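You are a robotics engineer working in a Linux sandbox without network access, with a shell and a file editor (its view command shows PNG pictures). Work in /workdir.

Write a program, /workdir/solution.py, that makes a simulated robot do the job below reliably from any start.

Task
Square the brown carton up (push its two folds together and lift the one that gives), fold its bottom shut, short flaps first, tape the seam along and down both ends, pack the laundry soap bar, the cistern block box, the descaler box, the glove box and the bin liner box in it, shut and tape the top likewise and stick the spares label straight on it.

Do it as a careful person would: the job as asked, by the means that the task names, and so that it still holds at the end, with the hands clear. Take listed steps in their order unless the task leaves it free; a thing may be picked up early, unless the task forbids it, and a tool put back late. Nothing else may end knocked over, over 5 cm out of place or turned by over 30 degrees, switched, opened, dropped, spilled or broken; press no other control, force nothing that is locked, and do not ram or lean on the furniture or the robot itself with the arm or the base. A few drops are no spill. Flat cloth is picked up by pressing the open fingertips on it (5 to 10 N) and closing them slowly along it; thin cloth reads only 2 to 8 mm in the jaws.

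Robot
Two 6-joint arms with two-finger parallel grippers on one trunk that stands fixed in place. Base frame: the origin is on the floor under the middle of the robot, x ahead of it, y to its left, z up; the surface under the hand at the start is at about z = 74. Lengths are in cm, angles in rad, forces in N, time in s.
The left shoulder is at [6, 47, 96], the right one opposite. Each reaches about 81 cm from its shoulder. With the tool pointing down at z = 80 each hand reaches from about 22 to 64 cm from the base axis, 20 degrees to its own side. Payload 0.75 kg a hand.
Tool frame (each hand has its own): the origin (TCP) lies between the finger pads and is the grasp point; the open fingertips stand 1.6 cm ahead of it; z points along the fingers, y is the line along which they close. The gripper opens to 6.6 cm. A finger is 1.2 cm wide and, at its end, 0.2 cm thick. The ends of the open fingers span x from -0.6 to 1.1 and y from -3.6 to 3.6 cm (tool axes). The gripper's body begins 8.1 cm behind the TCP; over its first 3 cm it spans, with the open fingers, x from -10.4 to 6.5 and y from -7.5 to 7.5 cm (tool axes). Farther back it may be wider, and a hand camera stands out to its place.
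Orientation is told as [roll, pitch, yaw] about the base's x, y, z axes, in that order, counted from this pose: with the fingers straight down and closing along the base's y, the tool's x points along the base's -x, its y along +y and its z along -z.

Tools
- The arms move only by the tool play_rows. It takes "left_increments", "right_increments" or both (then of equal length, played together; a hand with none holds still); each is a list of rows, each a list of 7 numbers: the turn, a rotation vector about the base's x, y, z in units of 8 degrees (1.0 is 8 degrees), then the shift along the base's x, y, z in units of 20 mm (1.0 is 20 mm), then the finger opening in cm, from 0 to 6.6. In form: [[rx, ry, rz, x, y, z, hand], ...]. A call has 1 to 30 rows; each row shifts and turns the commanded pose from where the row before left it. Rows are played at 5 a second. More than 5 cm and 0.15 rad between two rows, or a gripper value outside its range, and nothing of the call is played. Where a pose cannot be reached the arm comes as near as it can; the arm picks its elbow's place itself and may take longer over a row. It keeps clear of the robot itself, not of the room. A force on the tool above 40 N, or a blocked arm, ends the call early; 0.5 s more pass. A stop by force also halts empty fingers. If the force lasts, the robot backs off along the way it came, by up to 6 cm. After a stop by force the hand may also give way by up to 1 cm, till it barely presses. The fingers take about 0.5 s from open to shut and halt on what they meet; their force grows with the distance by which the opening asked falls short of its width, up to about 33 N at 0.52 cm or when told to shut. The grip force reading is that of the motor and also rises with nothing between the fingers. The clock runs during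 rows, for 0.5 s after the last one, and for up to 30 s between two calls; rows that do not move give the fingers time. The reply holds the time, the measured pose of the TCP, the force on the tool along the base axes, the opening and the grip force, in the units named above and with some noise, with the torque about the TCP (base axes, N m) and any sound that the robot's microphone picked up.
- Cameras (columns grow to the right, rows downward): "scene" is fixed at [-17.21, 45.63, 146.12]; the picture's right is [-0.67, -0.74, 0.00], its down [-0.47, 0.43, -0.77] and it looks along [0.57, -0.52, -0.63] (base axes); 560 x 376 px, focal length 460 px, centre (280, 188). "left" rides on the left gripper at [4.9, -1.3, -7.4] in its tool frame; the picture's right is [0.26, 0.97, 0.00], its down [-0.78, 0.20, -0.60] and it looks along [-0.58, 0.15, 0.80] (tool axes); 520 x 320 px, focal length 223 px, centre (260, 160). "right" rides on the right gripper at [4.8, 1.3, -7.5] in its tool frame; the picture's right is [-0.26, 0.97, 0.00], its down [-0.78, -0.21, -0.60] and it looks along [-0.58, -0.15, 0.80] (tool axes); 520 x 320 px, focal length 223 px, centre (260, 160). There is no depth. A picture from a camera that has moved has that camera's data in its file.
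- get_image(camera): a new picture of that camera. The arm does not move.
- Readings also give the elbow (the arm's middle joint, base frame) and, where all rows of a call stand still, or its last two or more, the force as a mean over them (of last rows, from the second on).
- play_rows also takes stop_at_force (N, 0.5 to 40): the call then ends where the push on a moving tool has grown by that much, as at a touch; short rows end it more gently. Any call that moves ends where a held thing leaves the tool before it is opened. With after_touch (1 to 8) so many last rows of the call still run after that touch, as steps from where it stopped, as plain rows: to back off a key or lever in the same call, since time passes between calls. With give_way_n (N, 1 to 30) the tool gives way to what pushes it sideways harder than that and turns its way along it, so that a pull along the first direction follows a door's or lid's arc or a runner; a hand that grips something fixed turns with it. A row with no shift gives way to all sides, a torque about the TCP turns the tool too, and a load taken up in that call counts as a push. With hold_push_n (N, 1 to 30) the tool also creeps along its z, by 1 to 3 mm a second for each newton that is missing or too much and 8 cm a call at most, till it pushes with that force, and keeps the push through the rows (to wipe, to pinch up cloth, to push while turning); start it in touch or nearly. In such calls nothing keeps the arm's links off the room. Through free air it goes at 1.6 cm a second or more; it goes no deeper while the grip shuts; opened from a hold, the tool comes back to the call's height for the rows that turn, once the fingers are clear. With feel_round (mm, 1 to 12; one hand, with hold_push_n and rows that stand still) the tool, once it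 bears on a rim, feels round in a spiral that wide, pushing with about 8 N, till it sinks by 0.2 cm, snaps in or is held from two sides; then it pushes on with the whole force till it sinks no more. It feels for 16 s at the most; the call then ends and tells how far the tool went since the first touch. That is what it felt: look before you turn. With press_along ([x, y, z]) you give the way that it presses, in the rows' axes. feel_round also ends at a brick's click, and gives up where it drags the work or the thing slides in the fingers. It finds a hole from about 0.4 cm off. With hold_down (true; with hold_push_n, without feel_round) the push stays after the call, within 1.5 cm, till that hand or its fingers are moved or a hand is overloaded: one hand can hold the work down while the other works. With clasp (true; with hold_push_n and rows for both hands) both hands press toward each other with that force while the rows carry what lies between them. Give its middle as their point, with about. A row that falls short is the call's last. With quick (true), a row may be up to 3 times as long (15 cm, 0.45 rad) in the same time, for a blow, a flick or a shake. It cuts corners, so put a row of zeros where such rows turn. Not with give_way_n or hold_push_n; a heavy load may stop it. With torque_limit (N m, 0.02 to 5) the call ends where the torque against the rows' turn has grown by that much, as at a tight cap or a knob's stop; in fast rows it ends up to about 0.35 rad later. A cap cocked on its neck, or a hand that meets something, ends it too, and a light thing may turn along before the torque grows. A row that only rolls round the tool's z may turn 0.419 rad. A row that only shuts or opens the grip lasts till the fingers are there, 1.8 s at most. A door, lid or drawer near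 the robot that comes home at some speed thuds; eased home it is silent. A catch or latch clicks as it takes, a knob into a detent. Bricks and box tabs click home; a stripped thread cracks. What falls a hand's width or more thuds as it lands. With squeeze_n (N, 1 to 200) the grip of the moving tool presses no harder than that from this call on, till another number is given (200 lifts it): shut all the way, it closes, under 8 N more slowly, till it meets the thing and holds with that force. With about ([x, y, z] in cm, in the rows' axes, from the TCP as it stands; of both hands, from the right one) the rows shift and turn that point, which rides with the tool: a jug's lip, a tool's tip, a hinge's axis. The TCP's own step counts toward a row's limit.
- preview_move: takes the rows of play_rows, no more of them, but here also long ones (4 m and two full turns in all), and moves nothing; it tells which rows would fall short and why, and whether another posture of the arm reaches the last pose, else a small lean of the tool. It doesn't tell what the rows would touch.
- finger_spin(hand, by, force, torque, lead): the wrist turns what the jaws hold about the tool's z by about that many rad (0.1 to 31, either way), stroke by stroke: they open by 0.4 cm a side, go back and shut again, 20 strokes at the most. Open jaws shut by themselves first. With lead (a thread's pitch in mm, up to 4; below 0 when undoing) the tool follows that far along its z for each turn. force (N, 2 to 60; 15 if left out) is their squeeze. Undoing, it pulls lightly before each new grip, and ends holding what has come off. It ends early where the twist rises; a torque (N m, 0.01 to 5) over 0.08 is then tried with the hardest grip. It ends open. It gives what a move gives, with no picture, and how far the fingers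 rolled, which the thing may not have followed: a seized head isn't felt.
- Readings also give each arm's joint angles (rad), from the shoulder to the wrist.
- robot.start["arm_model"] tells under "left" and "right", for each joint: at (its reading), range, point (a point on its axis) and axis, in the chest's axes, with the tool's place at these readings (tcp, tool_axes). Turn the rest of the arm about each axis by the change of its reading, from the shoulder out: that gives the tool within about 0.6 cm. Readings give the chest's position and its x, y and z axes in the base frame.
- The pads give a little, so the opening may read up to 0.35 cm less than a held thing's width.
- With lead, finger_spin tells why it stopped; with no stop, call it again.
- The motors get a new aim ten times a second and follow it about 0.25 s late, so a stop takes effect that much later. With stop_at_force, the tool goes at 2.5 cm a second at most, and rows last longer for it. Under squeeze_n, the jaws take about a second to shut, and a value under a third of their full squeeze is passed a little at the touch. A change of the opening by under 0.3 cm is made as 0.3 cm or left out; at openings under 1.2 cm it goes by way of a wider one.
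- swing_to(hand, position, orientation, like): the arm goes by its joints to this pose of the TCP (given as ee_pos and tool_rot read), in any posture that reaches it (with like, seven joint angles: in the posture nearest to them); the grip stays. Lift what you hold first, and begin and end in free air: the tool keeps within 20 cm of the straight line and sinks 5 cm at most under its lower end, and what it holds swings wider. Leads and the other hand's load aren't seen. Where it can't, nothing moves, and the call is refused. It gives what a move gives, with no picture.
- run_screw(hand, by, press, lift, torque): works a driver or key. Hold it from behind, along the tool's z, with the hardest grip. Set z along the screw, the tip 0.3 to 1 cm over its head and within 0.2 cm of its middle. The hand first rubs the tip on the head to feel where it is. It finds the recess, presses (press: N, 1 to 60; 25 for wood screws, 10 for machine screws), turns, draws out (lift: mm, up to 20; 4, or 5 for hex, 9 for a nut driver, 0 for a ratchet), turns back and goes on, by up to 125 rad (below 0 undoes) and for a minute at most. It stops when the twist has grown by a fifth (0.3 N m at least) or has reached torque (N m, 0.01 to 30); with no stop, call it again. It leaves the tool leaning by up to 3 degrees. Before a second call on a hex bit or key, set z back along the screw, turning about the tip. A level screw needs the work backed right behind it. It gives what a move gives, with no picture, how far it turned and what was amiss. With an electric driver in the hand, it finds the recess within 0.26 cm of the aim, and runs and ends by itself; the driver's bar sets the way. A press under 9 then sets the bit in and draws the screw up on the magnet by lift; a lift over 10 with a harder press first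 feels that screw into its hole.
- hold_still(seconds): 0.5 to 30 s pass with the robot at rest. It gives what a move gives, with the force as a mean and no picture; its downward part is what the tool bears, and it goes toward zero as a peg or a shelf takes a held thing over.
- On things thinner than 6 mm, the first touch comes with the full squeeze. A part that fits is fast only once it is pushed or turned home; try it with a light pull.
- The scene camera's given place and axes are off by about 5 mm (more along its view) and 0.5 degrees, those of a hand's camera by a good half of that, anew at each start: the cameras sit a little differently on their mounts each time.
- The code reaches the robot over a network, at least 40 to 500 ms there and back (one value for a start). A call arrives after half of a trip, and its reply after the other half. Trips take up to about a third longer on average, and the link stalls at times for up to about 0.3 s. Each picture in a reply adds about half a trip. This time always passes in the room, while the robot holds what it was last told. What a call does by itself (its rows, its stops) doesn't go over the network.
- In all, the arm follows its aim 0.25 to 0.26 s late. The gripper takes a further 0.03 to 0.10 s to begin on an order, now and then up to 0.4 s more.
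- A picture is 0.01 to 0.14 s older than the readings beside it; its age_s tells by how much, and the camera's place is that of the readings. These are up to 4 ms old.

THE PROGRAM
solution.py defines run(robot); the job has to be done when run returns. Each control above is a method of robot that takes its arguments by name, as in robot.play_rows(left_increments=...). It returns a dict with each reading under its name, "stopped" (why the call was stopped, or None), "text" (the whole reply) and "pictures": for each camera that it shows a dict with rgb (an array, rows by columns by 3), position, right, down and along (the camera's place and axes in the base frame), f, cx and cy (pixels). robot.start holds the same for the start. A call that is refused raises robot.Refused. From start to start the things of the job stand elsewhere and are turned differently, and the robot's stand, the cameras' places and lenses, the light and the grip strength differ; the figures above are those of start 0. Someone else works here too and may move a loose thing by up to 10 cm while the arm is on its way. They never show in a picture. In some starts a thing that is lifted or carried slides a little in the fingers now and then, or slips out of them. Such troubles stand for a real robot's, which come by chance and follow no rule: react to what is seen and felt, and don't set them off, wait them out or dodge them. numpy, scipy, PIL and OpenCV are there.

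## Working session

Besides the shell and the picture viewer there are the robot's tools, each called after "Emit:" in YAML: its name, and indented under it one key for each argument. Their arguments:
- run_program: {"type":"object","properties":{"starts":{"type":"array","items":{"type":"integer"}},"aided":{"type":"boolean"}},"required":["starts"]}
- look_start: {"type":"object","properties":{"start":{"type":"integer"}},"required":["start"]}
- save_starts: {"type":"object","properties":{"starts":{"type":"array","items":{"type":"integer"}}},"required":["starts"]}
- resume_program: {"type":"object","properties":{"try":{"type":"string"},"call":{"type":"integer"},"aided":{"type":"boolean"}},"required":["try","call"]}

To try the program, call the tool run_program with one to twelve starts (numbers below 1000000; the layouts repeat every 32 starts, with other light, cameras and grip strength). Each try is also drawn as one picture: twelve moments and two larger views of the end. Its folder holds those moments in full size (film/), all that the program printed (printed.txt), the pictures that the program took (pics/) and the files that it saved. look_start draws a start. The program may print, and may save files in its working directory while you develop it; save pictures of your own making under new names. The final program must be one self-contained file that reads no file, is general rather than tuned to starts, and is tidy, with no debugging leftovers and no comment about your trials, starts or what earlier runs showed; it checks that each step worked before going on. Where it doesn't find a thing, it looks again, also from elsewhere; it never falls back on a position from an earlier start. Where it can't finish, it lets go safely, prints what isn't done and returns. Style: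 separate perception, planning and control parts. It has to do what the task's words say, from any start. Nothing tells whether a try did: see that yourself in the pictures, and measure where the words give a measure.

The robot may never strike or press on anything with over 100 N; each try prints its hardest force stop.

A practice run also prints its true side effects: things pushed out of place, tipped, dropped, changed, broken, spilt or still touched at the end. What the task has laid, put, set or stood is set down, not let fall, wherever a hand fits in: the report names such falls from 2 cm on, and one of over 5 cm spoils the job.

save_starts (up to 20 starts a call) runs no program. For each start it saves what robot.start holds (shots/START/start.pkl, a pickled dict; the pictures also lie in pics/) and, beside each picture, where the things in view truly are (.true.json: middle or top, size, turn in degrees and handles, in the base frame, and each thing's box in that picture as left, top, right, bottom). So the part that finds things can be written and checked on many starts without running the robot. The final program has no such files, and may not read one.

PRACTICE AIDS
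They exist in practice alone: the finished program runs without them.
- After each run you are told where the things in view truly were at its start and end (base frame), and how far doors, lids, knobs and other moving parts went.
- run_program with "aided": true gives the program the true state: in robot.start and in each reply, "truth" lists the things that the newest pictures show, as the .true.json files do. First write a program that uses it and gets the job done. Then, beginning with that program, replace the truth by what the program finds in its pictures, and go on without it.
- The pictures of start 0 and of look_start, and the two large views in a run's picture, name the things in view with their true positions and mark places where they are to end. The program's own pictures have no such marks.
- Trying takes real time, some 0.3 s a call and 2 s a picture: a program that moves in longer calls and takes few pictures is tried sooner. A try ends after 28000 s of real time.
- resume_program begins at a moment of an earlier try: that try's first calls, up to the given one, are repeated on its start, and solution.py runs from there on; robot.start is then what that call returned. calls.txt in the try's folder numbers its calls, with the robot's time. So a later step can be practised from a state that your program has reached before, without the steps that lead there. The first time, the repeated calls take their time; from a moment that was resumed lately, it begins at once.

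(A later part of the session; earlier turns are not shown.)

```bash
cd /workdir && cat src/e_control.py
```

```text
# ======================================================================
# Control
# ======================================================================

class Arm:
    """One arm: where it is meant to be, where it is read to be, and what it was told.

    The joints trail their aim by their friction and sag under their weight, so the
    aim is put ahead of the wanted pose by as much.
    """

    def __init__(self, hand, reading, calibration):
        self.hand, self.calibration = hand, calibration
        self.bear()
        self.slack, self.push = np.zeros(6), np.zeros(3)
        self.read(reading)
        self.grip = self.opening if reading[hand + "_grip_force"] < 3 else 0.0
        self.restart()
        self.aim = self.aim_for(self.q)

    def bear(self, load=None, weight=0.0, contact=np.zeros(3)):
        """Note what the hand holds: its points and the one that it pushes with, in the tool's frame, and its weight."""
        self.load, self.weight, self.contact = load, weight, contact

    def read(self, reading):
        self.opening, self.force = reading[self.hand + "_opening"], vec(*reading[self.hand + "_contact_force"])
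        R = Rotation.from_euler("xyz", reading[self.hand + "_tool_rot"]).as_matrix() @ DOWN
        self.read_pose = Frame(reading[self.hand + "_ee_pos"], R)
        self.q_read = np.delete(reading[self.hand + "_joint angles"], 2)
        self.at = self.calibration.on_arm(self.hand, self.q_read, self.read_pose)

    @property
    def want(self):
        return Pose(*forward(self.hand, self.q)[:2], self.grip, self.push)

    @property
    def give(self):
        """How far something holds the tool off its wanted place."""
        return self.at.p - self.want.p

    @property
    def lowest_tip(self):
        return min(self.at.out([(0, side * self.opening / 2, TIP) for side in (1, -1)]), key=lambda p: p[2])

    def aim_for(self, q):
        p, R, points, axes = forward(self.hand, q)
        sag = GRAVITY_SAG * np.cross(axes, p - points)[:, 2]
        torque = np.cross(axes, p + R @ self.contact - points) @ self.push
        if self.weight:
            torque += np.cross(axes, p + R @ self.load.mean(0) - points)[:, 2] * self.weight
        ahead = FRICTION_LAG * self.slack + sag + torque / STIFFNESS
        p, R = forward(self.hand, q + ahead - self.calibration.offset[self.hand])[:2]
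        return Frame(p - self.calibration.foot[self.hand], R)

    def row_to(self, q, grip, push=np.zeros(3)):
        self.push = push
        self.slack = np.clip(self.slack + (q - self.q) / np.radians(0.1), -1, 1)
        aim = self.aim_for(q)
        turn, shift = to_rotvec(aim.R @ self.aim.R.T), aim.p - self.aim.p
        part = 1 / max(1, np.linalg.norm(turn) / 0.148, np.linalg.norm(shift) / 4.9)
        self.aim = Frame(self.aim.p + part * shift, from_rotvec(part * turn) @ self.aim.R)
        self.q, self.grip = q, float(np.clip(grip, 0, OPEN))
        return [*(np.degrees(part * turn) / 8).tolist(), *(part * shift / 2).tolist(), self.grip]

    def learn_offset(self):
        """In free air, what is left of the error is an error in the recorded aim."""
        twist = to_rotvec(self.at.R @ self.want.R.T)
        gain = 1.0 if np.linalg.norm(self.give) > 0.4 else 0.6
        self.aim = Frame(self.aim.p + gain * self.give, from_rotvec(gain * twist) @ self.aim.R)

    def learn_height(self):
        self.aim = Frame(self.aim.p + 0.8 * self.give * Z, self.aim.R)

    def restart(self):
        """Take the place where the arm has stopped as the wanted one."""
        q = self.q_read + self.calibration.offset[self.hand]
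        self.q, self.aim = (track(self.hand, [self.at], q) or [q])[0], self.read_pose


class Body:
    """Both arms, moved along paths of poses."""

    def __init__(self, robot, world):
        self.robot, self.world, self.calibration = robot, world, Calibration()
        self.arm = {hand: Arm(hand, robot.start, self.calibration) for hand in HANDS}
        self.reply, self.heard = robot.start, ""

    def adopt(self, calibration):
        self.calibration = calibration
        for arm in self.arm.values():
            arm.calibration, aim = calibration, arm.aim
            arm.read(self.reply)
            arm.restart()
            arm.aim = aim

    def picture(self, camera):
        picture = self.robot.get_image(camera=camera)["pictures"][camera]
        return self.calibration.correct(View(camera, picture, self.arm[camera].q_read if camera in HANDS else None))

    def take(self, reply):
        self.reply = reply
        self.heard += str(reply.get("heard") or "")
        for arm in self.arm.values():
            arm.read(reply)

    def play(self, runs, free=False, **options):
        """Play runs of (joint angles, grip) by hand; True if all of it was played."""
        length = max(len(run) for run in runs.values())
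        calls = int(np.ceil(length / 30))
        for part in np.array_split(np.arange(length), calls):
            rows = {hand + "_increments": [self.arm[hand].row_to(*run[min(k, len(run) - 1)]) for k in part]
                    for hand, run in runs.items()}
            self.take(self.robot.play_rows(**rows, **options))
            if self.reply["stopped"] or "out of reach" in self.reply["text"]:
                for hand in HANDS if self.reply["stopped"] else runs:
                    self.arm[hand].restart()
                return False
        for hand in runs:
            if free:
                self.arm[hand].learn_offset()
            elif "hold_push_n" in options:
                self.arm[hand].restart()
        return True

    def follow(self, paths, **options):
        """Follow a path of poses with each named hand, at the same time."""
        runs, lead_in = {}, {hand: line(self.arm[hand].want, path[0]) for hand, path in paths.items()}
        longest = max(map(len, lead_in.values()))
        for hand, path in paths.items():
            path = lead_in[hand] + lead_in[hand][-1:] * (longest - len(lead_in[hand])) + path[1:]
            joints = track(hand, path, self.arm[hand].q)
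            if joints is None:
                raise Setback(f"the {hand} arm cannot follow its path")
            runs[hand] = [(q, pose.grip, pose.push) for q, pose in zip(joints, path)]
        played = self.play(runs, **options)
        if not played and "stop_at_force" not in options:
            raise Setback(f"a move ended early ({self.reply['stopped'] or 'out of reach'})")
        return played

    def move(self, hand, pose, step=1.5, **options):
        return self.follow({hand: line(self.arm[hand].want, pose, step)}, **options)

    def nudge(self, hand, by):
        arm = self.arm[hand]
        path = line(arm.want, shifted(arm.want, by))
        joints = loose_track(hand, [pose.p for pose in path], arm.q)
        self.play({hand: [(q, pose.grip, pose.push) for q, pose in zip(joints, path)]})
        if self.reply["stopped"]:
            raise Setback(f"a move ended early ({self.reply['stopped']})")

    def grip(self, hand, opening, **options):
        self.play({hand: [(self.arm[hand].q, opening, self.arm[hand].push)] * (8 if options else 3)}, **options)
        return self.arm[hand].opening

    def feel(self, hand, lowest):
        """Lower the fingertips bit by bit until they touch; gives their height."""
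        arm, free = self.arm[hand], self.arm[hand].force[2]
        while arm.force[2] < free + 7 and arm.lowest_tip[2] - arm.give[2] > lowest:
            self.nudge(hand, -0.2 * Z)
        return arm.lowest_tip[2]

    def feel_table(self, hand):
        """A fingertip that rests on the table tells the arm's own height best."""
        error = TABLE - self.feel(hand, TABLE - 1.2)
        if abs(error) > 0.6:
            raise Setback(f"the {hand} hand does not feel the table")
        self.calibration.foot[hand] += error * Z
        self.arm[hand].read(self.reply)

    def wait(self, seconds):
        self.take(self.robot.hold_still(seconds=seconds))

    def room(self, hand, grip, ignore):
        other = self.arm[OTHER[hand]]
        balls = body_balls(other.hand, other.q, other.grip, other.load)
        return Room(hand, self.world.obstacles(ignore), balls, grip, self.arm[hand].load)

    def swing(self, hand, q):
        arm = self.arm[hand]
        aim = arm.aim_for(q)
        try:
            self.take(self.robot.swing_to(hand=hand, position=aim.p.tolist(), like=np.insert(q, 2, 0).tolist(),
                                          orientation=Rotation.from_matrix(aim.R @ DOWN).as_euler("xyz").tolist()))
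        except self.robot.Refused:
            return False
        if self.reply["stopped"]:
            arm.restart()
            raise Setback(f"a swing ended early ({self.reply['stopped']})")
        arm.q, arm.aim = q, aim
        return True

    def drive(self, hand, stops, grip):
        """Go through joint-space stops. Rows cannot tell how a straight wrist is to bend, so a swing takes it past."""
        run = [q for a, b in zip([self.arm[hand].q, *stops], stops) for q in joint_steps(hand, a, b)]
        while run:
            first, past = straight_stretch(run)
            if first and not self.play({hand: [(q, grip) for q in run[:first]]}):
                return False
            if first == len(run):
                break
            landed = next((k for k in range(past, len(run))[:7:2] if self.swing(hand, run[k])), None)
            if landed is None or landed == len(run) - 1:
                return self.play({hand: [(q, grip) for q in run[landed or first:]]})
            run = run[landed:]
        return True

    def travel(self, hand, path, ignore=()):
        """Go through free air to the beginning of a path, in a posture fit for all of it."""
        arm, grip = self.arm[hand], path[0].grip
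        room = self.room(hand, grip, ignore)
        for _ in range(3):
            goals = sorted(entries(hand, path), key=lambda q: np.abs(q - arm.q).sum() + 3 * (q[4] * arm.q[4] < 0))
            route = next(filter(None, (room.route(arm.q, goal) for goal in goals if room.clearance(goal) > 0)), None)
            if route is None:
                raise Failure(f"the {hand} arm finds no way to where it has to go")
            if self.drive(hand, route[1:], grip) and np.linalg.norm(arm.give) < 3:
                arm.learn_offset()
                if np.abs(arm.q_read - arm.q).max() < 0.5:
                    return
            if self.reply["stopped"]:
                break
            arm.restart()
        raise Setback(f"the {hand} arm is held up on its way")

    def rest(self, hand):
        self.travel(hand, [Pose(vec(30, 0, 104) + 46 * SIDE[hand], DOWN, OPEN)])

    def can_reach(self, hand, pose):
        return any(self.room(hand, pose.grip, ()).clearance(q) > 2 for q in postures(hand, pose))


class Eyes:
    """Takes the cameras to where they see a thing, and keeps the world up to date."""

    FINDERS = {FLAT: find_flat, GUN: find_gun, LABEL: find_label, **{name: partial(find_item, name) for name in ITEMS}}
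    SHIFTS = (0 * X, 4 * X + 2 * Z, 5 * Z - 3 * X)

    def __init__(self, body, world):
        self.body, self.world, self.white = body, world, {}

    def view(self, camera):
        view = self.body.picture(camera)
        return view.balance(self.white[camera]) if self.white else view

    def tour(self, hand, poses, most=None):
        """Views from those of the poses that the hand can reach."""
        views = []
        for pose in poses:
            if len(views) != most and self.body.can_reach(hand, pose):
                self.body.travel(hand, [pose])
                views.append(self.view(hand))
        return views

    def look_around(self, shift):
        views = []
        for hand in HANDS:
            self.body.rest(OTHER[hand])
            views += self.tour(hand, [shifted(pose, shift) for pose in survey_poses(hand)])
        self.body.rest("right")
        return views + [self.view("scene")]

    def survey(self):
        """Calibrate the arms and cameras on pictures from all around, and find everything in them."""
        views, missing = [], ["table"]
        for shift in self.SHIFTS:
            views += self.look_around(shift)
            try:
                calibration, spots = calibrate(views)
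            except Setback:
                continue
            self.body.adopt(calibration)
            views = [calibration.correct(view) for view in views]
            self.white = {name: table_colour([view for view in views if view.name == name]) for name in (*HANDS, "scene")}
            views = [view.balance(self.white[view.name]) for view in views]
            found = {LEAFLET: find_leaflet(spots), **{name: find(views) for name, find in self.FINDERS.items()}}
            missing = [name for name in found if found[name] is None]
            if not missing:
                self.world.things, self.world.table = {FEEDER: found[LABEL], **found}, find_table(views)
                return
        raise Failure(f"the {missing[0]} is not to be seen")

    def glance(self, name, hand):
        """Where a thing is, if the hand's camera sees it from here about where it was."""
        return find_near(SHAPES[name], self.world.things[name], [self.view(hand)])

    def look_for(self, name, hand, poses, most=None):
        found = self.FINDERS[name](self.tour(hand, poses, most) + [self.view("scene")])
        if found and self.world.on_table([found.p], -5):
            self.world.things[name] = found
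        return self.world.things[name] is found

    def find(self, name, hand):
        """Look down on a thing. If it is not where it was, search the hand's half of the table first."""
        for shift in self.SHIFTS + self.SHIFTS[:2]:
            place = self.world.things[name].p
            if not self.look_for(name, hand, overhead_poses(hand, place + shift), 2):
                self.look_for(name, hand, [shifted(pose, shift) for pose in survey_poses(hand)])
            elif np.linalg.norm(self.world.things[name].p - place) < 11:
                return self.world.things[name]
        raise Failure(f"the {name} is not to be seen")

    def find_flat(self):
        """Which way round the flat carton lies is hard to tell from a few views, so it is taken to be as before."""
        before = self.world.things[FLAT]
        self.body.rest("left")
        found = self.find(FLAT, "right")
        self.world.things[FLAT] = upright(*found.p, before.yaw + wrap(found.yaw - before.yaw, 180))
        return self.world.things[FLAT]

    def sees_packed(self, name):
        carton = self.world.things[CARTON]
        self.body.rest("left")
        views = self.tour("right", look_in_poses(carton.rim), 1)
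        return any(area_inside(carton, ITEMS[name].colour, view) > 10 for view in views)

    def watch(self, guess=None, *others, hands=HANDS):
        """Find the erected carton near where it is expected, or else standing in one of some other ways."""
        guess = self.world.things[CARTON] = guess or self.world.things[CARTON]
        views = []
        for shift in (0 * X, 6 * X - 4 * Z):
            for hand in hands[::-1]:
                views += self.tour(hand, [shifted(pose, shift) for pose in watch_poses(hand, guess.rim.p)], 2)
            views.append(self.view("scene"))
            if found := find_carton([guess, *others], [floor_ignored(view, self.world.near_edge) for view in views]):
                self.world.things[CARTON] = found
                return found
        raise Failure("the carton does not stand as it should")
```

```bash
cd /workdir && cat src/d_plan.py
```

```text
# ======================================================================
# Planning: the hands' paths at the carton
# ======================================================================

def chained(stages):
    """Stages of keys, each beginning with the last key of the one before."""
    before = [[]] + [keys[-1:] for keys in stages.values()]
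    return {stage: last + keys for last, (stage, keys) in zip(before, stages.items())}


def sliding_paths(flat, goal):
    """By hand, just over the flat carton: one stroke of fingertips toward the goal. One hand shifts it, two turn it."""
    turn = np.clip(wrap(goal.yaw - flat.yaw), -45, 45) * (np.linalg.norm(goal.p - flat.p) < 3)
    hands, apart = (HANDS, 11) if abs(turn) > 5 else (("right",), 0)

    def pose_at(hand, part):
        tips = upright(*flat.p + part * (goal.p - flat.p), (part - 0.5) * turn).out(apart * SIDE[hand] + 2 * Z)
        outward = unit((tips - shoulder(hand)) * (1, 1, 0))
        R = tool_axes(0.15 * outward - Z, -outward)
        return Pose(tips - TIP * R[:, 2], R, OPEN)
    paths = sweep_both(pose_at, [(0,), (1,)], 0.7, 0.05)
    return {hand: paths[hand] for hand in hands}


def dragged(path, height):
    """A path at another height, which first stands still for the pressure to grow."""
    return [pose._replace(p=vec(*pose.p[:2], height)) for pose in path[:1] * 4 + path]


Folds = namedtuple("Folds", "x y z yaw opening slant left right skew grip left_depth right_depth squeeze gap",
                   defaults=(0, -70, -70, 0, OPEN, 0.25, 0.1, 0, 0))


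def incline(angle, sign=1):
    return vec(sign * cosd(angle), 0, sind(angle))


def folded_tube(*key):
    """The carton seen as a four-sided tube: its frame, and half of a long and of a short wall in it.

    x, y is the tube's middle, z the height of its lowest edge and yaw the way from the left
    fold to the right one. Its walls stand at `opening` to each other, the lower long one at `slant`.
    """
    k = Folds(*key)
    long, short = 12.1 * incline(k.slant), 8.6 * incline(k.slant + k.opening)
    return upright(k.x, k.y, k.z + 0.4 + short[2] - long[2], k.yaw), long, short


def tube_points(*key):
    tube, long, short = folded_tube(*key)
    return tube.out(span((-1, -1, -1.06), (1, 1, 1)).surface(0.4) @ (long, short, FLAT_SIZE[1] / 2 * Y))


def fold_pose(hand, *key):
    """A hand with its lower fingertip at one of the tube's two folds.

    `left` and `right` tell how steeply the hands point, the depths how far past the folds their fingertips reach.
    """
    k, inward, (tube, long, short) = Folds(*key), SIDE[hand][1], folded_tube(*key)
    slope, depth, skew = (k.left, k.left_depth, k.skew) if hand == "left" else (k.right, k.right_depth, 0)
    z, across = incline(slope, inward), inward * unit(long + short)
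    tips = -inward * (long + short) - k.gap * across + depth * z + k.grip / 2 * incline(slope + 90, inward)
    R = tool_axes(z, -Y) @ rot(Y, -skew)
    return tube.pose(Pose(tips - TIP * R[:, 2], R, k.grip, k.squeeze * across))


def fold_distance(key):
    return 2 * np.linalg.norm(sum(folded_tube(*key)[1:]))


def squaring_keys(flat, bed, skew):
    """By stages, from above the flat carton to the squared tube, lying on a long wall at `bed`."""
    def lying(opening, shift=0.0, **more):
        middle = flat.out((8.6 * (cosd(opening) - 1) + shift) * X)
        return Folds(*middle, flat.yaw, opening, skew=skew)._replace(**more)
    apart = lying(2, gap=1.2)
    ajar = lying(40, 2, left=-48, right=-72, squeeze=4, left_depth=0.3)
    caught = lying(52, 6, slant=-8, left=-36, right=-55, grip=3, squeeze=3.5, left_depth=0.1)
    raised = caught._replace(z=caught.z + 1, opening=58, slant=-14, left=-33, right=-48, grip=2)
    lifted = Folds(*bed.p + Z, bed.yaw, 70, -25, -15, -35, grip=2, left_depth=0.1, squeeze=3.5)
    square = lifted._replace(opening=95, slant=-36, left=0, right=-30, grip=1.5, squeeze=3)
    bent = square._replace(opening=138, slant=-46, left=5, squeeze=2)
    tipped = square._replace(z=bed.p[2], opening=98, slant=-12, left=-30, right=-50, grip=0)
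    down = tipped._replace(opening=82, slant=0, left=-48, right=-60, squeeze=0)
    return chained({
        "reach": [apart._replace(z=apart.z + 9), apart._replace(z=apart.z + 1.5)],
        "lower": [apart._replace(left_depth=-0.2, right_depth=0.4)],
        "ready": [apart],
        "meet": [lying(2), lying(2, squeeze=3)],
        "prise": [lying(3, squeeze=11), lying(12, left=-67, right=-72, squeeze=10), lying(22, left=-59, right=-74, squeeze=6.5)],
        "bend": [ajar, caught, raised, lifted, square, bent],
        "lay": [square._replace(opening=108, z=bed.p[2], grip=0), tipped, down],
        "leave": [down._replace(gap=3, z=down.z + 2.5), down._replace(gap=5, z=down.z + 14)]})


def carry_pose(x, y, z, yaw, roll, pitch, lean, along):
    """The right hand pinching a long flap of the tube whose middle is at x, y, z; at roll 90 it lies, that flap on top."""
    R = rot(Y, -lean) @ DOWN
    tips = vec(along, -HALF_WIDTH, WALL / 2 + FLAP - 3.4)
    return Frame((x, y, z), rot(Z, yaw) @ rot(Y, pitch) @ rot(X, -roll)).pose(Pose(tips - TIP * R[:, 2], R, 0))


def lying_tube(bed):
    return Carton(bed.p + (HALF_WIDTH + 0.2) * Z, rot(Z, bed.yaw + 180) @ rot(X, -90), FLAP + 0.2)


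def upturned(place):
    return Carton(place.p + (WALL / 2 + FLAP + 0.1) * Z, place.R, FLAP + 0.1)


def on_end(place):
    return Carton(place.p + (HALF_LENGTH + 0.2) * Z, place.R @ rot(Y, -90), 0.3)


def on_bottom(place):
    return Carton(place.p + (WALL / 2 + 0.15) * Z, place.R, 0.15)


def footing(carton, point=(0, 0, 0)):
    """The place on the table under a point of the carton, turned as its long walls are."""
    along = carton.R[:, 0] - carton.R[2, 0] * carton.R[:, 2]
    return upright(*carton.out(point)[:2], TABLE, heading(along))


def standing_up(bed, goal, lean):
    """From the tube lying on its bed to the tube on end at the goal."""
    yaw, over = bed.yaw % 180, bed.p + 23 * Z
    keys = [(*bed.p + 9 * Z, yaw, 90), (*bed.p + 14 * Z, yaw, 85), (*over, yaw - 10, 45), (*over, yaw - 45, 5),
            (*goal.p + 23 * Z, goal.yaw, 0), (*goal.p + (WALL / 2 + FLAP + 0.2) * Z, goal.yaw, 0)]
    return sweep(carry_pose, [(*key, 0, lean, 0) for key in keys])


def short_flap_paths(carton, end, most):
    """By stages: pinch the near (-1) or far (1) flap, bend it in by `most`, and let it spring back.

    The fingers open only when the flap is nearly level: a flap that is merely pushed shoves the light carton along.
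    """
    outward, first = end * np.cross(carton.across, Z), 25 * (end > 0)

    def along(angle):
        return Z * cosd(angle) - outward * sind(angle)

    def pose_at(radius, angle, lean, grip):
        z = carton.across * sind(14) - along(lean) * cosd(14)
        outer_tip = end * HALF_LENGTH * X + radius * along(angle) + 2 * carton.across
        return carton.rim.pose(Pose(outer_tip - TIP * z - along(lean - 90) * grip / 2, tool_axes(z, -carton.across), grip))
    over = sweep(pose_at, [(6, 0, first, 0), (6, first, first, 0), (6, 58, 55, 0), (6, 74, 53, 0), (6, 94, 47, 1.3),
                           (5.8, 100, 28, 3), (5.5, 105, 5, OPEN), (5.5, most, 3, OPEN)], 0.6)
    back = sweep(pose_at, [(5.5, angle, 3, OPEN) for angle in (most, 90, 55)])
    return {"reach": descent(over[0]._replace(grip=4 + first / 10), 7), "over": over,
            "back": back + descent(back[-1], 7)[::-1]}


def wedge_paths(carton):
    """By stages: the right hand's open fingers go into the gap between the short flaps, which holds both down."""
    def pose_at(height, grip, along):
        z = rot(X, -4) @ -Z
        return carton.rim.pose(Pose(vec(along, -5.3, height) - TIP * z, tool_axes(z, Y), grip))
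    stages = chained({"reach": [(11, OPEN, 0), (4, OPEN, 0)], "in": [(-2.5, OPEN, 0)], "out": [(0, 3, 0), (4, 3, 3), (12, 3, 3)]})
    return {stage: sweep(pose_at, keys) for stage, keys in stages.items()}


def long_flap_pose(hand, along, radius, angle, slope, sole, grip, down=0.0, push=0.0):
    """Carton frame: a hand from its side, on that side's long flap by the point `sole` cm behind its lower fingertip."""
    side = SIDE[hand]
    z = -side * cosd(slope) - Z * sind(slope)
    up = Z * cosd(slope) - side * sind(slope)
    touch = X * along + side * (HALF_WIDTH - radius * sind(angle)) + Z * (0.2 + radius * cosd(angle) + 0.2 * sind(angle))
    return Pose(touch + (sole - TIP) * z + (grip / 2 + 0.2 + 0.47 * sole) * up, tool_axes(z, X), grip,
                -down * Z - push * side)


def long_flap_keys(hand, begun):
    """By stages, for a flap that is folded in by `begun`.

    The flap is drawn over by its edge under some pressure, which keeps the light carton from sliding.
    A finger that slid on the flap would drag the carton, so it changes its hold only above the sprung-back flap.
    """
    def by_edge(angle, down=0):
        return 8.3, angle, 26, 2.5, OPEN, down

    def by_tip(angle, down=0, radius=5.5):
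        return radius, angle, 40, 0, 2, down
    clear = (9.5, 32, 40, 0, 2)
    drawn = [(8.3, 0, 10, 2.5, 2), (8.3, 0, 10, 2.5, 2, 10), (8.3, 10, 10, 2.5, 2, 10, 2), (8.3, 25, 12, 2.5, 2, 6, 1),
             (8.3, 42, 15, 2.5, 2, 4), (8.3, 58, 20, 2.5, 2, 3)]
    stages = {
        "draw": [(12, 0, 10, 2.5, 2)] + [key for key in drawn if key[1] > min(begun, 55) - 15],
        "crease": [(8.3, 58, 20, 2.5, 2, 3), (8.3, 70, 26, 2.5, 2, 2), by_edge(82, 2), by_edge(90, 6)],
        "hold": [by_edge(90, 6), by_edge(38), clear, by_tip(35), by_tip(90), by_tip(90, 6)],
        "both": [by_tip(90, 6), by_tip(35), clear, by_edge(38), by_edge(90), by_edge(90, 7)],
        "aside": [by_edge(90, 7), by_edge(65), (4, 40, 30, 0, 0), (3.5, 90, 30, 0, 0), (3.5, 90, 30, 0, 0, 9)]}
    along = -5.5 if hand == "left" else 6.0
    return {stage: [(along, *key, 0, 0)[:8] for key in keys] for stage, keys in stages.items()}


def long_flap_path(carton, hand, *stages):
    keys = [key for stage in stages for key in long_flap_keys(hand, carton.flaps[2 + (hand == "left")])[stage]]
    return [carton.rim.pose(pose) for pose in sweep(partial(long_flap_pose, hand), keys)]


def clasp_pose(hand, x, y, z, yaw, roll, gap, squeeze):
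    """Both open fingertips on the long wall of the hand's side. Their pads grip it only end on."""
    side = SIDE[hand]
    R = tool_axes(-side, rot(Y, roll) @ -Z)
    return upright(x, y, z, yaw).pose(Pose(side * (HALF_WIDTH + 0.2 + gap + TIP), R, OPEN, -squeeze * side))


def tipping_keys(tube, rest):
    """By stages, from the carton on its top flaps to the carton on its far end wall at `rest`."""
    start, end = tube.out((-4.5, 0, -3.5)), rest.out((WALL / 2 - 3.5, 0, HALF_LENGTH + 4.7))
    return chained({
        "reach": [(*start + 8 * Z, tube.yaw, 0, 2.5, 0), (*start, tube.yaw, 0, 1.2, 0)],
        "lift": [(*start, tube.yaw, 0, 0, 0), (*start, tube.yaw, 0, 0, 9), (*start + 9 * Z, tube.yaw, 0, 0, 9)],
        "turn": [(*end + 9 * Z, rest.yaw, 90, 0, 9)],
        "lower": [(*end, rest.yaw, 90, 0, 9), (*end, rest.yaw, 90, 0, 0), (*end, rest.yaw, 90, 4, 0)]})


def righting(rest, goal):
    """From the carton on its end wall to the carton on its bottom at the goal."""
    middle = on_end(rest).p
    keys = [(*middle, rest.yaw, -90), (*middle + 5 * Z, rest.yaw, -85), (*(middle + goal.p) / 2 + 11 * Z, rest.yaw, -45),
            (*goal.p + 13 * Z + 2 * X, goal.yaw, -10), (*goal.p + 10 * Z, goal.yaw, 0),
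            (*goal.p + (WALL / 2 + 0.7) * Z, goal.yaw, 0)]
    return sweep(carry_pose, [(*key[:4], 0, key[4], -8, 3) for key in keys])


def dragging(carton, goal):
    """The standing carton slid along the table to the goal."""
    ends = [(*place.p[:2], carton.p[2] + rise, place.yaw) for place, rise in ((carton, 0.35), (goal, 0.45))]
    return sweep(carry_pose, [(*end, 0, 0, 0, 4) for end in ends], 0.5)


# ======================================================================
# Planning: the things to be packed
# ======================================================================

# Each thing's place on the carton's floor, how far ahead of its middle it is gripped, and how the hand
# tilts toward the robot and leans to the left so that the gripper's body fits between the flaps.
Slot = namedtuple("Slot", "x y ahead tilt lean")
SLOTS = dict(zip(ITEMS, (Slot(6.0, -4.8, -1.0, 28, 25), Slot(-5.8, -5.5, 1.5, 0, 25), Slot(6.8, 0.5, -1.2, 33, 0),
                         Slot(-5.6, 5.3, 1.3, 0, -25), Slot(-4.6, 0.0, 0.6, 0, 0))))
BITE = 1.9


def item_reach(item, ahead, tilt, turn):
    """Down to where the fingers stand on either side of a thing that lies flat."""
    R = item.R @ rot(Z, turn)
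    tool = R @ rot(Y, -tilt) @ DOWN
    return advance(Pose(item.p + R @ vec(ahead, 0, item.size[2] / 2 - BITE) - TIP * tool[:, 2], tool, OPEN))


def packing_pose(x, tilt, y, height, lean, grip):
    """Carton frame, on the table: the fingertips at a place in the open carton."""
    R = rot(X, -lean) @ rot(Y, -tilt) @ DOWN
    return Pose(vec(x, y, height) - TIP * R[:, 2], R, grip)


def packing_paths(floor, name):
    """By stages: in over the flap on the hand's side, down until the thing's lower edge is on the floor, and out."""
    slot, ((_, width, height), hand, _) = SLOTS[name], ITEMS[name]
    side, free = SIDE[hand][1], width + 0.9
    low = 0.8 + (height - BITE) * cosd(slot.lean) + width / 2 * abs(sind(slot.lean))
    way = [(side * y, z, side * 25) for y, z in ((-1, 25), (-2, 18.5), (-4.3, 15.5), (-4.3, 11))] + [(slot.y, 7.5, slot.lean)]
    stages = {"in": [(*key, 0) for key in way], "down": [(*way[-1], 0), (slot.y, low, slot.lean, 0)],
              "out": [(*key, free) for key in [(slot.y, low, slot.lean)] + way[::-1]]}
    return {stage: [floor.pose(pose) for pose in sweep(partial(packing_pose, slot.x + slot.ahead, slot.tilt), keys)]
            for stage, keys in stages.items()}


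# ======================================================================
# Planning: the tape gun
# ======================================================================

ROLLER, NOSE, GUN_WEIGHT = vec(16.2, -3.3, 0), vec(17.2, -3.3, -2.9), 3.5
GUN_BODY = np.vstack([block.surface() for block in World.BULK[GUN]])
GUN_GRASP = Pose(vec(-1.7, 0, -0.5), tool_axes(rot(Y, -15) @ -Z, X), 0.0)
GUN_IN_TOOL = Frame(*GUN_GRASP[:2]).inverse


def holding(gun, held, push=np.zeros(3)):
    """The tool's pose that puts the gun, which lies at `held` in the tool's frame, at `gun`."""
    R = gun.R @ held.R.T
    return Pose(gun.p - R @ held.p, R, 0.0, push)


def tipped(gun, pitch, back, rise=0.0):
    """The lying gun tipped up on its nose, which is drawn back."""
    level, R = upright(*gun.p, gun.yaw), rot(Y, pitch)
    return level.frame(Frame(NOSE + (-back, 0, rise) - R @ NOSE, R @ level.R.T @ gun.R))


def gun_raising(gun, held, pitch=65):
    """From lying to steep, with the nose on the table: a level gun would swivel in the jaws."""
    keys = [(0, 0), (pitch, 12 + np.clip(gun.p[0] - 36, 0, 20))]
    return sweep(lambda *key: holding(tipped(gun, *key), held), keys, 0.8, 0.05)


def gun_hoisting(gun, along, turn, back):
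    """From lying to dangling from fingers that hold it lightly near the end of its handle."""
    def pose_at(*key):
        p = tipped(gun, *key).out(along * X)
        outward = (p - shoulder("right")) * (1, 1, 0)
        lean = np.interp(np.linalg.norm(outward), (33, 58), (0, 40)) * unit(outward) @ gun.R[:, 0]
        R = rot(Z, gun.yaw) @ rot(Y, -lean) @ rot(Z, turn) @ DOWN
        return Pose(p - 0.3 * R[:, 2], R, 0.0)
    return sweep(pose_at, [(0, 0, 0), (88, back, 0), (88, back, 7)], 1.2)


def gun_turned(gun, angle):
    R = rot(Z, angle) @ gun.R
    return Frame(gun.out(HUB) - R @ HUB, R)


def gun_turn(gun):
    """By how much the lying gun is to be turned about its roll for the wrist to take it in the right posture."""
    def fits(angle):
        path = gun_raising(gun_turned(gun, angle), GUN_IN_TOOL)[::3]
        return any(q[5] > 0 for q in entries("right", path)) and ease("right", path) > 0.04
    least = next(filter(fits, sorted(range(-180, 180, 2), key=abs)), 0)
    return least + 5 * np.sign(least)


def gun_turning(gun, angle):
    grasp = Pose(vec(-3, 0, 0.5), DOWN, 0.0)
    return sweep(lambda a: gun_turned(gun, a).pose(grasp), [(0,), (angle,)], 0.5, 0.05)


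def gun_swing():
    """Joint angles by which the hanging gun goes round the outside to the taping posture."""
    poses = [tool_axes(rot(Z, a) @ X, -Z) for a in (-100, 60)]
    return [next(q for q in postures("right", Pose(vec(34, -42, 113) + HAND_LENGTH * R[:, 2], R, 0)) if q[3] < 0)
            for R in poses]


Roll = namedtuple("Roll", "along height lean push_along push_up cant aside twist swivel", defaults=(0,) * 6)


def roller_pose(held, *key):
    """Carton frame: the gun with its roller at a place by the seam, its handle leaning toward the robot."""
    k = Roll(*key)
    R = rot(Z, k.twist) @ rot(Y, 90 - k.lean) @ rot(X, 90)
    gun = Frame(vec(k.along, k.aside, k.height) - R @ ROLLER, R)
    return holding(gun, slid(held, k.swivel, roll=k.cant), vec(k.push_along, 0, k.push_up))


def taping_keys(rim, held, lean, aside):
    """By stages: up the far end wall, along the seam toward the robot, and down the near end wall at `lean`.

    A push on an end wall cants the gun between the jaws before it bears, so the hand turns ahead by as much.
    The roller clears each corner unloaded, because it would climb back over the edge under the push.
    The gun is twisted a little against the carton where the arm would else be stretched or its wrist straight.
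    Rolling flat on the top, it is swivelled back to how it was gripped.
    """
    end, top, swivel = 13.5, 1.6, np.degrees(to_rotvec(GUN_IN_TOOL.R @ held.R.T)[1])
    cant, low = (np.interp(lean, (66, 78), values) for values in ((11, 5), (-4.2, -4.8)))
    stages = {
        "reach": [(16, 4.5, 10), (15.5, -4, 7), (14.5, -4, 7)],
        "far end": [(end, -4, 7), (end, -4, 7, -3, 0, -12, -0.2), (end, -2.5, 7, -3, 1, -12, -0.4),
                    (end, -0.4, 7, -3, 1, -12, -0.5), (end, -0.2, 7, 0, 1, 0, -0.5)],
        "far half": [(end, 2.5, 7, 0, 3), (11, 3, 4, -1, 2), (10.7, top, 3, -1, -8), (6, top, -8, -1, -8), (1, top, -8, -1, -8)],
        "near half": [(-3, top, 8, -1, -9), (-10.4, top, 11, -1, -9)],
        "corner": [(-10.8, top, 25, 0, -2), (-11.5, top, lean, 0, -1), (-14.3, 1.2, lean), (-14.3, -0.8, lean)],
        "near end": [(-end, -0.8, lean, 0, -0.5), (-end, -0.8, lean, 3, -0.5, 0, 0.5),
                     (-end, -1.2, lean, 4.3, -0.5, 0.6 * cant, 0.8), (-end, low, lean, 4.3, -1, cant, 1),
                     (-end, low + 0.3, lean, 0, 0, cant, 0.5)],
        "cut": [(-16.5, -3.5, lean, 0, 0, cant), (-18, 9, lean, 0, 0, cant)]}

    def fitted(key, stage):
        twist = np.interp(key.along, (-11.5, -10.8, 1, 12), (0, max(0, 3 - rim.yaw), 0, min(0, -3 - rim.yaw)))
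        return key._replace(aside=key.aside + aside.get(stage, 0), twist=twist, swivel=swivel * (key.along < 5))
    return chained({stage: [fitted(Roll(*key), stage) for key in keys] for stage, keys in stages.items()})


def taping_return(keys, stage):
    """From the end of a stage back over the carton to the beginning."""
    last = keys[stage][-1]
    passed = [key for key in (*keys["corner"][2:0:-1], keys["near half"][1], keys["reach"][0]) if key.along > last.along]
    return [key._replace(height=max(3.5, key.height), twist=1.5 * key.twist, push_along=0, push_up=0, swivel=last.swivel, cant=last.cant)
            for key in (last, *passed)]


def taping_path(rim, held, keys):
    return [rim.pose(pose) for pose in sweep(partial(roller_pose, held), keys, 0.4, 0.05)]


# ======================================================================
# Planning: the label
# ======================================================================

LABEL_BITE = 1.3


def label_pose(ahead, height, slope, grip, down):
    """Label frame, x away from the robot: the fingers over and under the label's near end."""
    z = X * cosd(slope) - Z * sind(slope)
    return Pose(vec(LABEL_BITE - LABEL_LENGTH / 2 + ahead, 0, height) - TIP * z, tool_axes(z, -Y), grip, -down * Z)


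LABEL_IN_TOOL = Frame(*label_pose(0, 9, 25, 0, 0)[:2]).inverse.frame(Frame((-0.3, 0, 7), rot(Y, 48)))


def label_paths(label):
    """By stages: take the label that lies at a frame, or lay it there."""
    stages = {"reach": [(-4, 5, 18, 2.5), (-4, 1.5, 18, 2.5), (0, 0, 18, 2.5)],
              "peel": [(0, 0, 18, 0), (-1, 1, 18, 0), (-2, 3, 18, 0), (-3, 6, 18, 0), (-3, 12, 18, 0)],
              "lay": [(0, 9, 25, 0), (0, 0.7, 25, 0)],
              "leave": [(0, 1, 25, 1.5), (-4, 1.3, 25, 1.5), (-4.5, 1.3, 32, 0)],
              "hold": [(-4.5, 0.3, 32, 0), (-4.5, 0.3, 32, 0, 9)]}
    return {stage: [label.pose(pose) for pose in sweep(label_pose, [(*key, 0)[:5] for key in keys], 0.7)]
            for stage, keys in stages.items()}


def rubbing_pose(x, y, height, down):
    """Label frame: the right hand's shut fingertips on the label, leaning so that they glide on it."""
    R = rot(X, 28) @ rot(Z, -90) @ DOWN
    return Pose(vec(x, y, height + 0.3) - TIP * R[:, 2], R, 0, -down * Z)


def rubbing_paths(label):
    """By stages: tack the label's far half while its near end is still held, then rub all of it down."""
    def rubbed(*spots):
        return [(x, y, 0, 5) for x, y in spots]
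    stages = chained({
        "tack": [(4, -6, 8, 0), (4, 0, 3, 0), (4, 0, 0, 0), *rubbed((4, 0), (2, 0))],
        "rub": [*rubbed((-5.2, 0), (-5.2, 2.7), (5.2, 2.7), (5.2, -2.7), (-5.2, -2.7)), (-5.2, -2.7, 0, 0), (-4, -5, 6, 0)]})
    return {stage: [label.pose(pose) for pose in sweep(rubbing_pose, keys, 0.6)] for stage, keys in stages.items()}


# ======================================================================
# Planning: places to look from
# ======================================================================

def camera_mount(hand):
    """A hand camera's frame in its tool's frame."""
    s = SIDE[hand][1]
    return Frame((4.83, -1.33 * s, -7.45), tool_axes(vec(-0.58, 0.15 * s, 0.8), vec(0.26 * s, 0.97, 0)))


def gaze(hand, eye, target, spin=0.0):
    """The tool's pose from which its camera, at `eye`, has the target clear of the fingers."""
    along, mount = unit(vec(*target) - eye), camera_mount(hand)
    ahead = unit((eye - shoulder(hand)) * (1, 1, 0)) + Z
    R = tool_axes(along, rot(along, spin) @ -ahead) @ tool_axes(mount.R @ vec(0, -0.3, 1), X).T
    return Pose(eye - R @ mount.p, R, OPEN)


def overhead_poses(hand, target):
    """Poses that look down on a place from either side, the steepest first."""
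    inward = unit((shoulder(hand) - target) * (1, 1, 0))
    return [gaze(hand, target + height * Z + back * rot(Z, aside) @ inward, target)
            for height, back in ((22, 10), (32, 11), (22, 16), (22, 22), (32, 22)) for aside in (45, -45)]


def look_in_poses(rim):
    """Poses from which the right hand's camera sees all of the open carton's floor."""
    return [gaze("right", rim.out((x, -5, height)), rim.out(-8 * Z)) for height in (23, 27) for x in (-4, -8)]


def end_poses(rim, end):
    """Poses from which the right hand's camera sees the near (-1) or far (1) end wall."""
    eyes = (((21, -12, 9), -120), ((21, -17, 9), -80)) if end > 0 else (((-24, -12, 8), 0), ((-22, -8, 11), 0))
    return [gaze("right", rim.out(eye), rim.out((end * HALF_LENGTH, 0, -5)), spin) for eye, spin in eyes]


def watch_poses(hand, target):
    """Poses that see the whole carton from the hand's side and are out of the other hand's way."""
    return [gaze(hand, vec(x, target[1], 110) + 32 * SIDE[hand], target) for x in (46, 26, 40, 32)]


def survey_poses(hand):
    """Looks over the hand's half of the table, in postures that differ in every joint."""
    mirror = vec(1, SIDE[hand][1], 1)
    return [gaze(hand, mirror * eye, mirror * target, mirror[1] * spin) for eye, target, spin in (
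        ((42, 56, 108), (36, 52, 74), -20), ((34, 46, 106), (42, 38, 74), 0), ((48, 42, 104), (42, 30, 74), 70),
        ((32, 28, 108), (42, 28, 74), -60), ((43, 22, 104), (44, 24, 74), 0), ((38, 22, 104), (32, 18, 74), 30),
        ((30, 12, 106), (42, 14, 74), 40), ((34, 20, 100), (60, -10 * mirror[1], 84), -40),
        ((42, 8, 100), (64, -15 * mirror[1], 84), 50), ((44, 32, 100), (42, -5, 78), 0),
        ((28, 36, 98), (55, 15, 78), 80))]
```

```bash
cd /workdir && cat src/d_site.py src/c_travel.py; cat dev/plantest.py
```

```text
# ======================================================================
# Planning: what goes where on the table
# ======================================================================

FEASIBLE = 3.0


def prints(world, name, start, goal):
    """The points that a thing passes as it slides from one place to another."""
    ends = [(*start.p, start.yaw), (*goal.p, start.yaw + wrap(goal.yaw - start.yaw))]
    return [block.surface() for key in np.linspace(*ends, 12) for block in world.bulk(name, upright(*key))]


def standing_way(bed, goal):
    return max((standing_up(bed, goal, lean) for lean in (0, 15, 30)), key=lambda path: min(0.3, ease("right", path[::3])))


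def squaring_room(flat, bed, skew, goal):
    """The hands' paths from the flat carton to the one that stands at the goal, and the points that it passes."""
    keys, up = sum(squaring_keys(flat, bed, skew).values(), []), standing_way(bed, goal)[::2]
    points = np.vstack([tube_points(*key) for key in keys if not key.gap])
    return ([(hand, sweep(partial(fold_pose, hand), keys, 2, 0.15)) for hand in HANDS] + [("right", up)],
            [points[points[:, 2] > TABLE + 2.5]] + carried(lying_tube(bed).bulk, up))


def squaring_options(flat):
    """Where the opened carton may be laid to be stood up from there, and how the left hand may be skewed to open it."""
    return [(upright(x, flat.p[1] + aside, TABLE, yaw), skew)
            for yaw, aside, x, skew in product((-90, -80), (-2, -5, 1), (38, 41, 35), (0, 12, -12))]


def plan_squaring(world, goal):
    flat = world.things[FLAT]
    return easiest(world, squaring_options(flat), lambda option: Way(*squaring_room(flat, *option, goal), [FLAT]))


def plan_sliding(world, goal):
    """A place near the flat carton where it can be opened as it is turned, or else where it can be turned square."""
    flat = world.things[FLAT]

    def shifting(place):
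        paths, load = squaring_room(place, *squaring_options(place)[0], goal)
        return Way(paths, load + prints(world, FLAT, flat, place), [FLAT])

    def turning(place):
        unturned = Frame(place.p, flat.R)
        return Way(sliding_paths(unturned, place).items(),
                   prints(world, FLAT, flat, unturned) + prints(world, FLAT, unturned, place), [FLAT])
    spots = sorted(product(max(35, world.near_edge + 10) + vec(0, 2, 4, 6), range(-22, -3, 2), [TABLE]),
                   key=lambda spot: np.linalg.norm(spot - flat.p))
    plan = easiest(world, [Frame(spot, flat.R) for spot in spots], shifting)
    return plan if plan[2] < FEASIBLE - 1 else easiest(world, [upright(*spot, -90) for spot in spots], turning)


def carton_places(world):
    """Where the carton is worked on: in the reach of both hands and to the right of the label feeder.

    Where it would overhang the table, it stands farther out and nearer to the arm that has to stretch most.
    """
    feeder = np.vstack([block.surface() for name in (FEEDER, LABEL) for block in world.bulk(name)])
    out = np.clip((world.near_edge - 25) / 4.5, 0, 1)
    wanted = {"bottom": vec(35, -6.5, 1) + out * vec(3.5, -3, -3), "packing": vec(33.3, -6.5, -3) + out * vec(3.2, 2, 0),
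              "top": vec(40.7, -6.5, -3)}
    return {name: upright(x, (feeder[feeder[:, 0] < x + 14, 1] - 11.5).min(initial=y), TABLE, yaw)
            for name, (x, y, yaw) in wanted.items()}


def work_way(*places):
    """The room that the carton takes at its places, and the hands when they tip it over."""
    first = places[0]
    keys = sum(tipping_keys(upturned(first).rim, upright(41, first.p[1], TABLE, first.yaw)).values(), [])
    return Way([(hand, sweep(partial(clasp_pose, hand), keys, 2, 0.15)) for hand in HANDS],
               [place.block(span((-14.5, -11, 0), (14.5, 11, 2))).surface(2) for place in places])


def gun_way(gun):
    turned = gun_turned(gun, gun_turn(gun))
    up = gun_raising(turned, GUN_IN_TOOL)[::3]
    return Way([("right", up)], [turned.out(GUN_BODY)] + [Frame(*pose[:2]).out(GUN_IN_TOOL.out(GUN_BODY)) for pose in up], [GUN])


def plan_fetching(world, gun, home):
    """Paths that hoist the gun from wherever it lies, and that lay it at its home the right side up."""
    def paths(along, turn, back):
        return gun_hoisting(gun, along, turn, back), gun_hoisting(home, along, turn + 180 * (gun.R[2, 2] < 0), 4)[::-1]

    def way(option):
        passed = [tipped(gun, pitch, option[2] * pitch / 88).out(GUN_BODY) for pitch in (40, 65, 88)]
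        return Way([("right", path[::2]) for path in paths(*option)], passed, [GUN])
    return paths(*easiest(world, product((-10, -7), (0, 180), (12, 24, 0)), way)[0])


def plan_grip(world, name, item, grips):
    return easiest(world, grips, lambda grip: Way([(ITEMS[name].hand, item_reach(item, *grip))], ignore=[name, FLAT]))


def packing_grips(name):
    return [(SLOTS[name].ahead, SLOTS[name].tilt, turn) for turn in (0, 180)]


ANY_GRIP = [(ahead, tilt, turn) for tilt in (0, 15, -15, 30) for ahead in (0, 2, -2) for turn in (0, 180)]


def plan_parking(world, name, grip, reserved):
    """The nearest free spot where a small box is off the reserved ways and can be gripped for packing."""
    item, hand = world.things[name], ITEMS[name].hand
    taken = np.vstack([way.points for way in reserved] + [block.surface(1) for block in world.obstacles([name])])
    taken = KDTree(taken[taken[:, 2] < TABLE + 6, :2])
    places = grid(upright(0, 0, item.p[2], 0), np.arange(24, 62, 2), np.arange(4, 76, 2) * SIDE[hand][1]).reshape(-1, 3)
    places = places[np.argsort(np.linalg.norm(places - item.p, axis=1))]
    for room in (3.5, 1.5):
        for place, turn in product(places[taken.query(places[:, :2])[0] > room + 2], (0, 30, -30, 60, -60, 90)):
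            spot = Block(place, rot(Z, heading(place - shoulder(hand)) + turn - grip[2]), item.size)
            if (taken.query(spot.surface()[:, :2])[0].min() > room and world.on_table(spot.surface(20), 0.5)
                    and plan_grip(world, name, spot, [grip])[2] < 0.05
                    and plan_grip(world, name, spot, packing_grips(name))[2] < 0.05):
                return spot
    raise Failure(f"there is no room for the {name}")


# ======================================================================
# Planning: free moves
# ======================================================================

def body_balls(hand, q, grip, load=None):
    """Centres and radii of balls that cover an arm, its gripper and its load."""
    p, R, points, _ = forward(hand, q)
    local = gripper_points(grip) if load is None else np.vstack([gripper_points(grip), load])
    links = np.vstack([np.linspace(points[0], points[2], 7)[4:], np.linspace(points[2], points[3], 8)[1:]])
    return np.vstack([local @ R.T + p, links]), np.r_[np.zeros(len(local)), np.full(len(links), 4.5)]


class Room:
    """What one arm has to keep clear of."""

    def __init__(self, hand, blocks, other_arm, grip, load):
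        self.hand, self.grip, self.load = hand, grip, load
        self.blocks = [Block(shoulder(hand) - 6 * Z, np.eye(3), (16, 16, 20)), *blocks]
        self.other_arm = other_arm

    def clearance(self, q):
        centres, radii = body_balls(self.hand, q, self.grip, self.load)
        gaps = [centres[:, 2] - TABLE] + [b.distance(centres) for b in self.blocks]
        if self.other_arm is not None:
            gaps.append((cdist(centres, self.other_arm[0]) - self.other_arm[1]).min(1) - 2.0)
        return (np.min(gaps, axis=0) - radii).min()

    def is_free(self, a, b, margin):
        """Whether the straight way in joint space keeps the margin, or what its ends have of it."""
        n = int(np.abs((b - a) * (60, 60, 45, 25, 25, 20)).sum() / 4) + 2
        first, last = (min(margin, self.clearance(q) - 0.3) for q in (a, b))
        order = sorted(range(1, n), key=lambda k: (k % 4, abs(k - n / 2)))
        return all(self.clearance(a + (b - a) * k / n) >= min(margin, first + 0.2 * (k - 1), last + 0.2 * (n - 1 - k))
                   for k in order)

    def route(self, start, goal, margin=2.5):
        """Joint-space waypoints from start to goal, or None."""
        if self.is_free(start, goal, margin):
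            return [start, goal]
        stops = []
        for q in (start, goal):
            p, R = forward(self.hand, q)[:2]
            inward = unit((shoulder(self.hand) - p) * (1, 1, 0))
            for by in (6 * Z, -7 * R[:, 2], 10 * Z + 6 * inward, 18 * Z + 12 * inward, 8 * Z + 15 * SIDE[self.hand]):
                stops += postures(self.hand, Pose(p + by, R, 0))
        rng = np.random.default_rng(0)
        for spread in np.linspace(0.15, 0.7, 60):
            q = start + (goal - start) * rng.uniform() + rng.normal(0, spread, 6) - vec(0, 0.3, 0, 0, 0, 0)
            stops.append(np.clip(q, JOINT_LOW + 0.25, JOINT_HIGH - 0.1))
        nodes = [start, goal] + [q for q in stops if abs(q[4]) > 0.3 and self.clearance(q) > margin + 0.5]
        cost = cdist(*[np.array(nodes) * (2, 2, 1.5, 0.7, 1, 0.5)] * 2) + 0.3
        checked = {(0, 1)}
        cost[0, 1] = np.inf
        for _ in range(300):
            before = csgraph.dijkstra(cost, indices=0, return_predecessors=True)[1]
            if before[1] < 0:
                return None
            chain = [1]
            while chain[0] != 0:
                chain.insert(0, before[chain[0]])
            for a, b in zip(chain, chain[1:]):
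                if (a, b) not in checked and not self.is_free(nodes[a], nodes[b], margin):
                    cost[a, b] = np.inf
                    break
                checked.add((a, b))
            else:
                return [nodes[k] for k in chain]
        return None


def joint_steps(hand, a, b):
    """An eased run of joint angles from a (left out) to b, each step fit for a row."""
    n = 2
    while True:
        run = [a + (b - a) * (1 - np.cos(np.pi * k / n)) / 2 for k in range(n + 1)]
        poses = [forward(hand, q)[:2] for q in run]
        if np.abs(np.diff(run, axis=0)).max() < 0.2 and all(
                np.linalg.norm(u[0] - v[0]) < 3.2 and np.trace(u[1] @ v[1].T) > 1 + 2 * np.cos(0.12)
                for u, v in zip(poses, poses[1:])):
            return run[1:]
        n += 1 + n // 6


def straight_stretch(run):
    """Where the wrist first comes nearly straight in a run of joint angles, and where it is past that."""
    bends = np.abs(np.array(run)[:, 4])
    first = next(iter(np.flatnonzero(bends < 0.22)), len(run))
    past = next((k for k in range(first, len(run)) if bends[k] > 0.22), len(run) - 1)
    return (first, past) if bends.min() < 0.12 or first < past < len(run) - 1 else (len(run), len(run))


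class Way:
    """Paths of the hands and the points that their load passes: how freely the arms follow them, and what is in the way."""

    def __init__(self, paths, load=(), ignore=()):
        self.freedom, self.ignore = min(ease(hand, path) for hand, path in paths), ignore
        hands = np.array([gripper_points(pose.grip) @ pose.R.T + pose.p for _, path in paths for pose in path])
        self.headroom = hands[:, 2 * len(FINGER):, 2].min() - TABLE + 0.3
        self.points = np.vstack([*hands, *load])

    def gap(self, blocks):
        return min(block.distance(self.points).min() for block in blocks)

    def blocked_by(self, world):
        return [name for name in ITEMS if name in world.things and name not in self.ignore and self.gap(world.bulk(name)) < 1]

    def cost(self, world):
        if self.freedom < 0.03:
            return np.inf
        room = min(self.headroom, self.gap(world.obstacles([*ITEMS, *self.ignore])))
        return 0.5 * len(self.blocked_by(world)) + 10 * max(0, 0.15 - self.freedom) + 4 * max(0, 1.3 - room) ** 2


def carried(block, path):
    """The points that a block passes when it rides with the tool from a path's first pose on."""
    held = Frame(*path[0][:2]).into(block.surface())
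    return [Frame(*pose[:2]).out(held) for pose in path]


def easiest(world, options, way_of):
    """The option whose way costs least, that way and its cost. Options come in the order of preference."""
    best = None
    for option in options:
        way = way_of(option)
        cost = way.cost(world)
        if best is None or cost < best[2] - 0.05:
            best = option, way, cost
        if cost < 0.05:
            break
    return best
exec(open('/workdir/dev/S.py').read())
ims=[];nm=[]
for n in (list(map(int,sys.argv[1:])) or range(32)):
    w=world_of(n); t0=time.time(); o=[]; im0=world_map(w); R=[]
    def park(name,depth=0):
        grip,way,c=plan_grip(w,name,w.things[name],ANY_GRIP)
        for b in way.blocked_by(w):
            if depth<2: park(b,depth+1)
        try: s=plan_parking(w,name,grip,R+[]); o.append(f'{name[:3]}{grip[:2] if any(grip[:2]) else ""}{f"!{c:.1f}"+why(w,way) if c>.05 else ""}>{np.linalg.norm(s.p-w.things[name].p):.0f}'); w.things[name]=s
        except Failure as e: o.append('FAIL '+name)
    def clear(*ways):
        R.extend(ways)
        for way in ways:
            for b in way.blocked_by(w): park(b)
    R.append(gun_way(w.things[GUN]))
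    P1=carton_place(w,35,1); (bed,skew),way,c=plan_squaring(w,P1)
    if c>FEASIBLE:
        g,sw,c2=plan_sliding(w); o.append(f'slide({c:.1f}){why(w,way)} {g.p[:2]} {c2:.1f}'); clear(sw); w.things[FLAT]=g; (bed,skew),way,c=plan_squaring(w,P1); R.pop()
    c-=.5*len(way.blocked_by(w)); o.append(f'sk{skew} bed({bed.p[0]:.0f},{bed.p[1]:.0f},{bed.yaw:.0f}) {c:.1f}'+(why(w,way) if c>.6 else '')+f' gt{gun_turn(w.things[GUN])}')
    clear(way,R[0]); im=world_map(w,[(r.points,(255,200,120)) for r in R])
    del w.things[FLAT]; K=tipping_keys(upturned(P1).rim,upright(41,P1.p[1],74,1)); tw=Way([(h,sweep(partial(clasp_pose,h),sum(K.values(),[]))) for h in HANDS])
    P3=carton_place(w,41,-3); st=[on_bottom(P3).rim.pose(p) for p in sweep(partial(roller_pose,GUN_IN_TOOL),sum(taping_keys(62).values(),[]))]
    tp=Way([('right',st),('left',long_flap_path(on_bottom(P3).rim,'left',*long_flap_keys('left'))),('right',long_flap_path(on_bottom(P3).rim,'right','draw','crease','hold'))],[Frame(*p[:2]).out(GUN_IN_TOOL.out(GUN_BODY)) for p in st])
    for tag,x in (('gun',R[0]),('tip',tw),('top',tp)):
        if x.cost(w)>.05+1.2*(tag=='gun'): o.append(f'{tag}:{x.cost(w):.1f}'+why(w,x))
    w.things[CARTON]=on_bottom(carton_place(w,33.3,-3)); R[1:]=[]; o.append('|')
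    for name in ITEMS:
        if plan_grip(w,name,w.things[name],packing_grips(name))[2]>.4: park(name)
        del w.things[name]
    print(n,f't{time.time()-t0:.0f}',*o); ims+=[im0,im]; nm+=[str(n)]*2
if len(ims)<=24: show(ims,4,1,nm)
```

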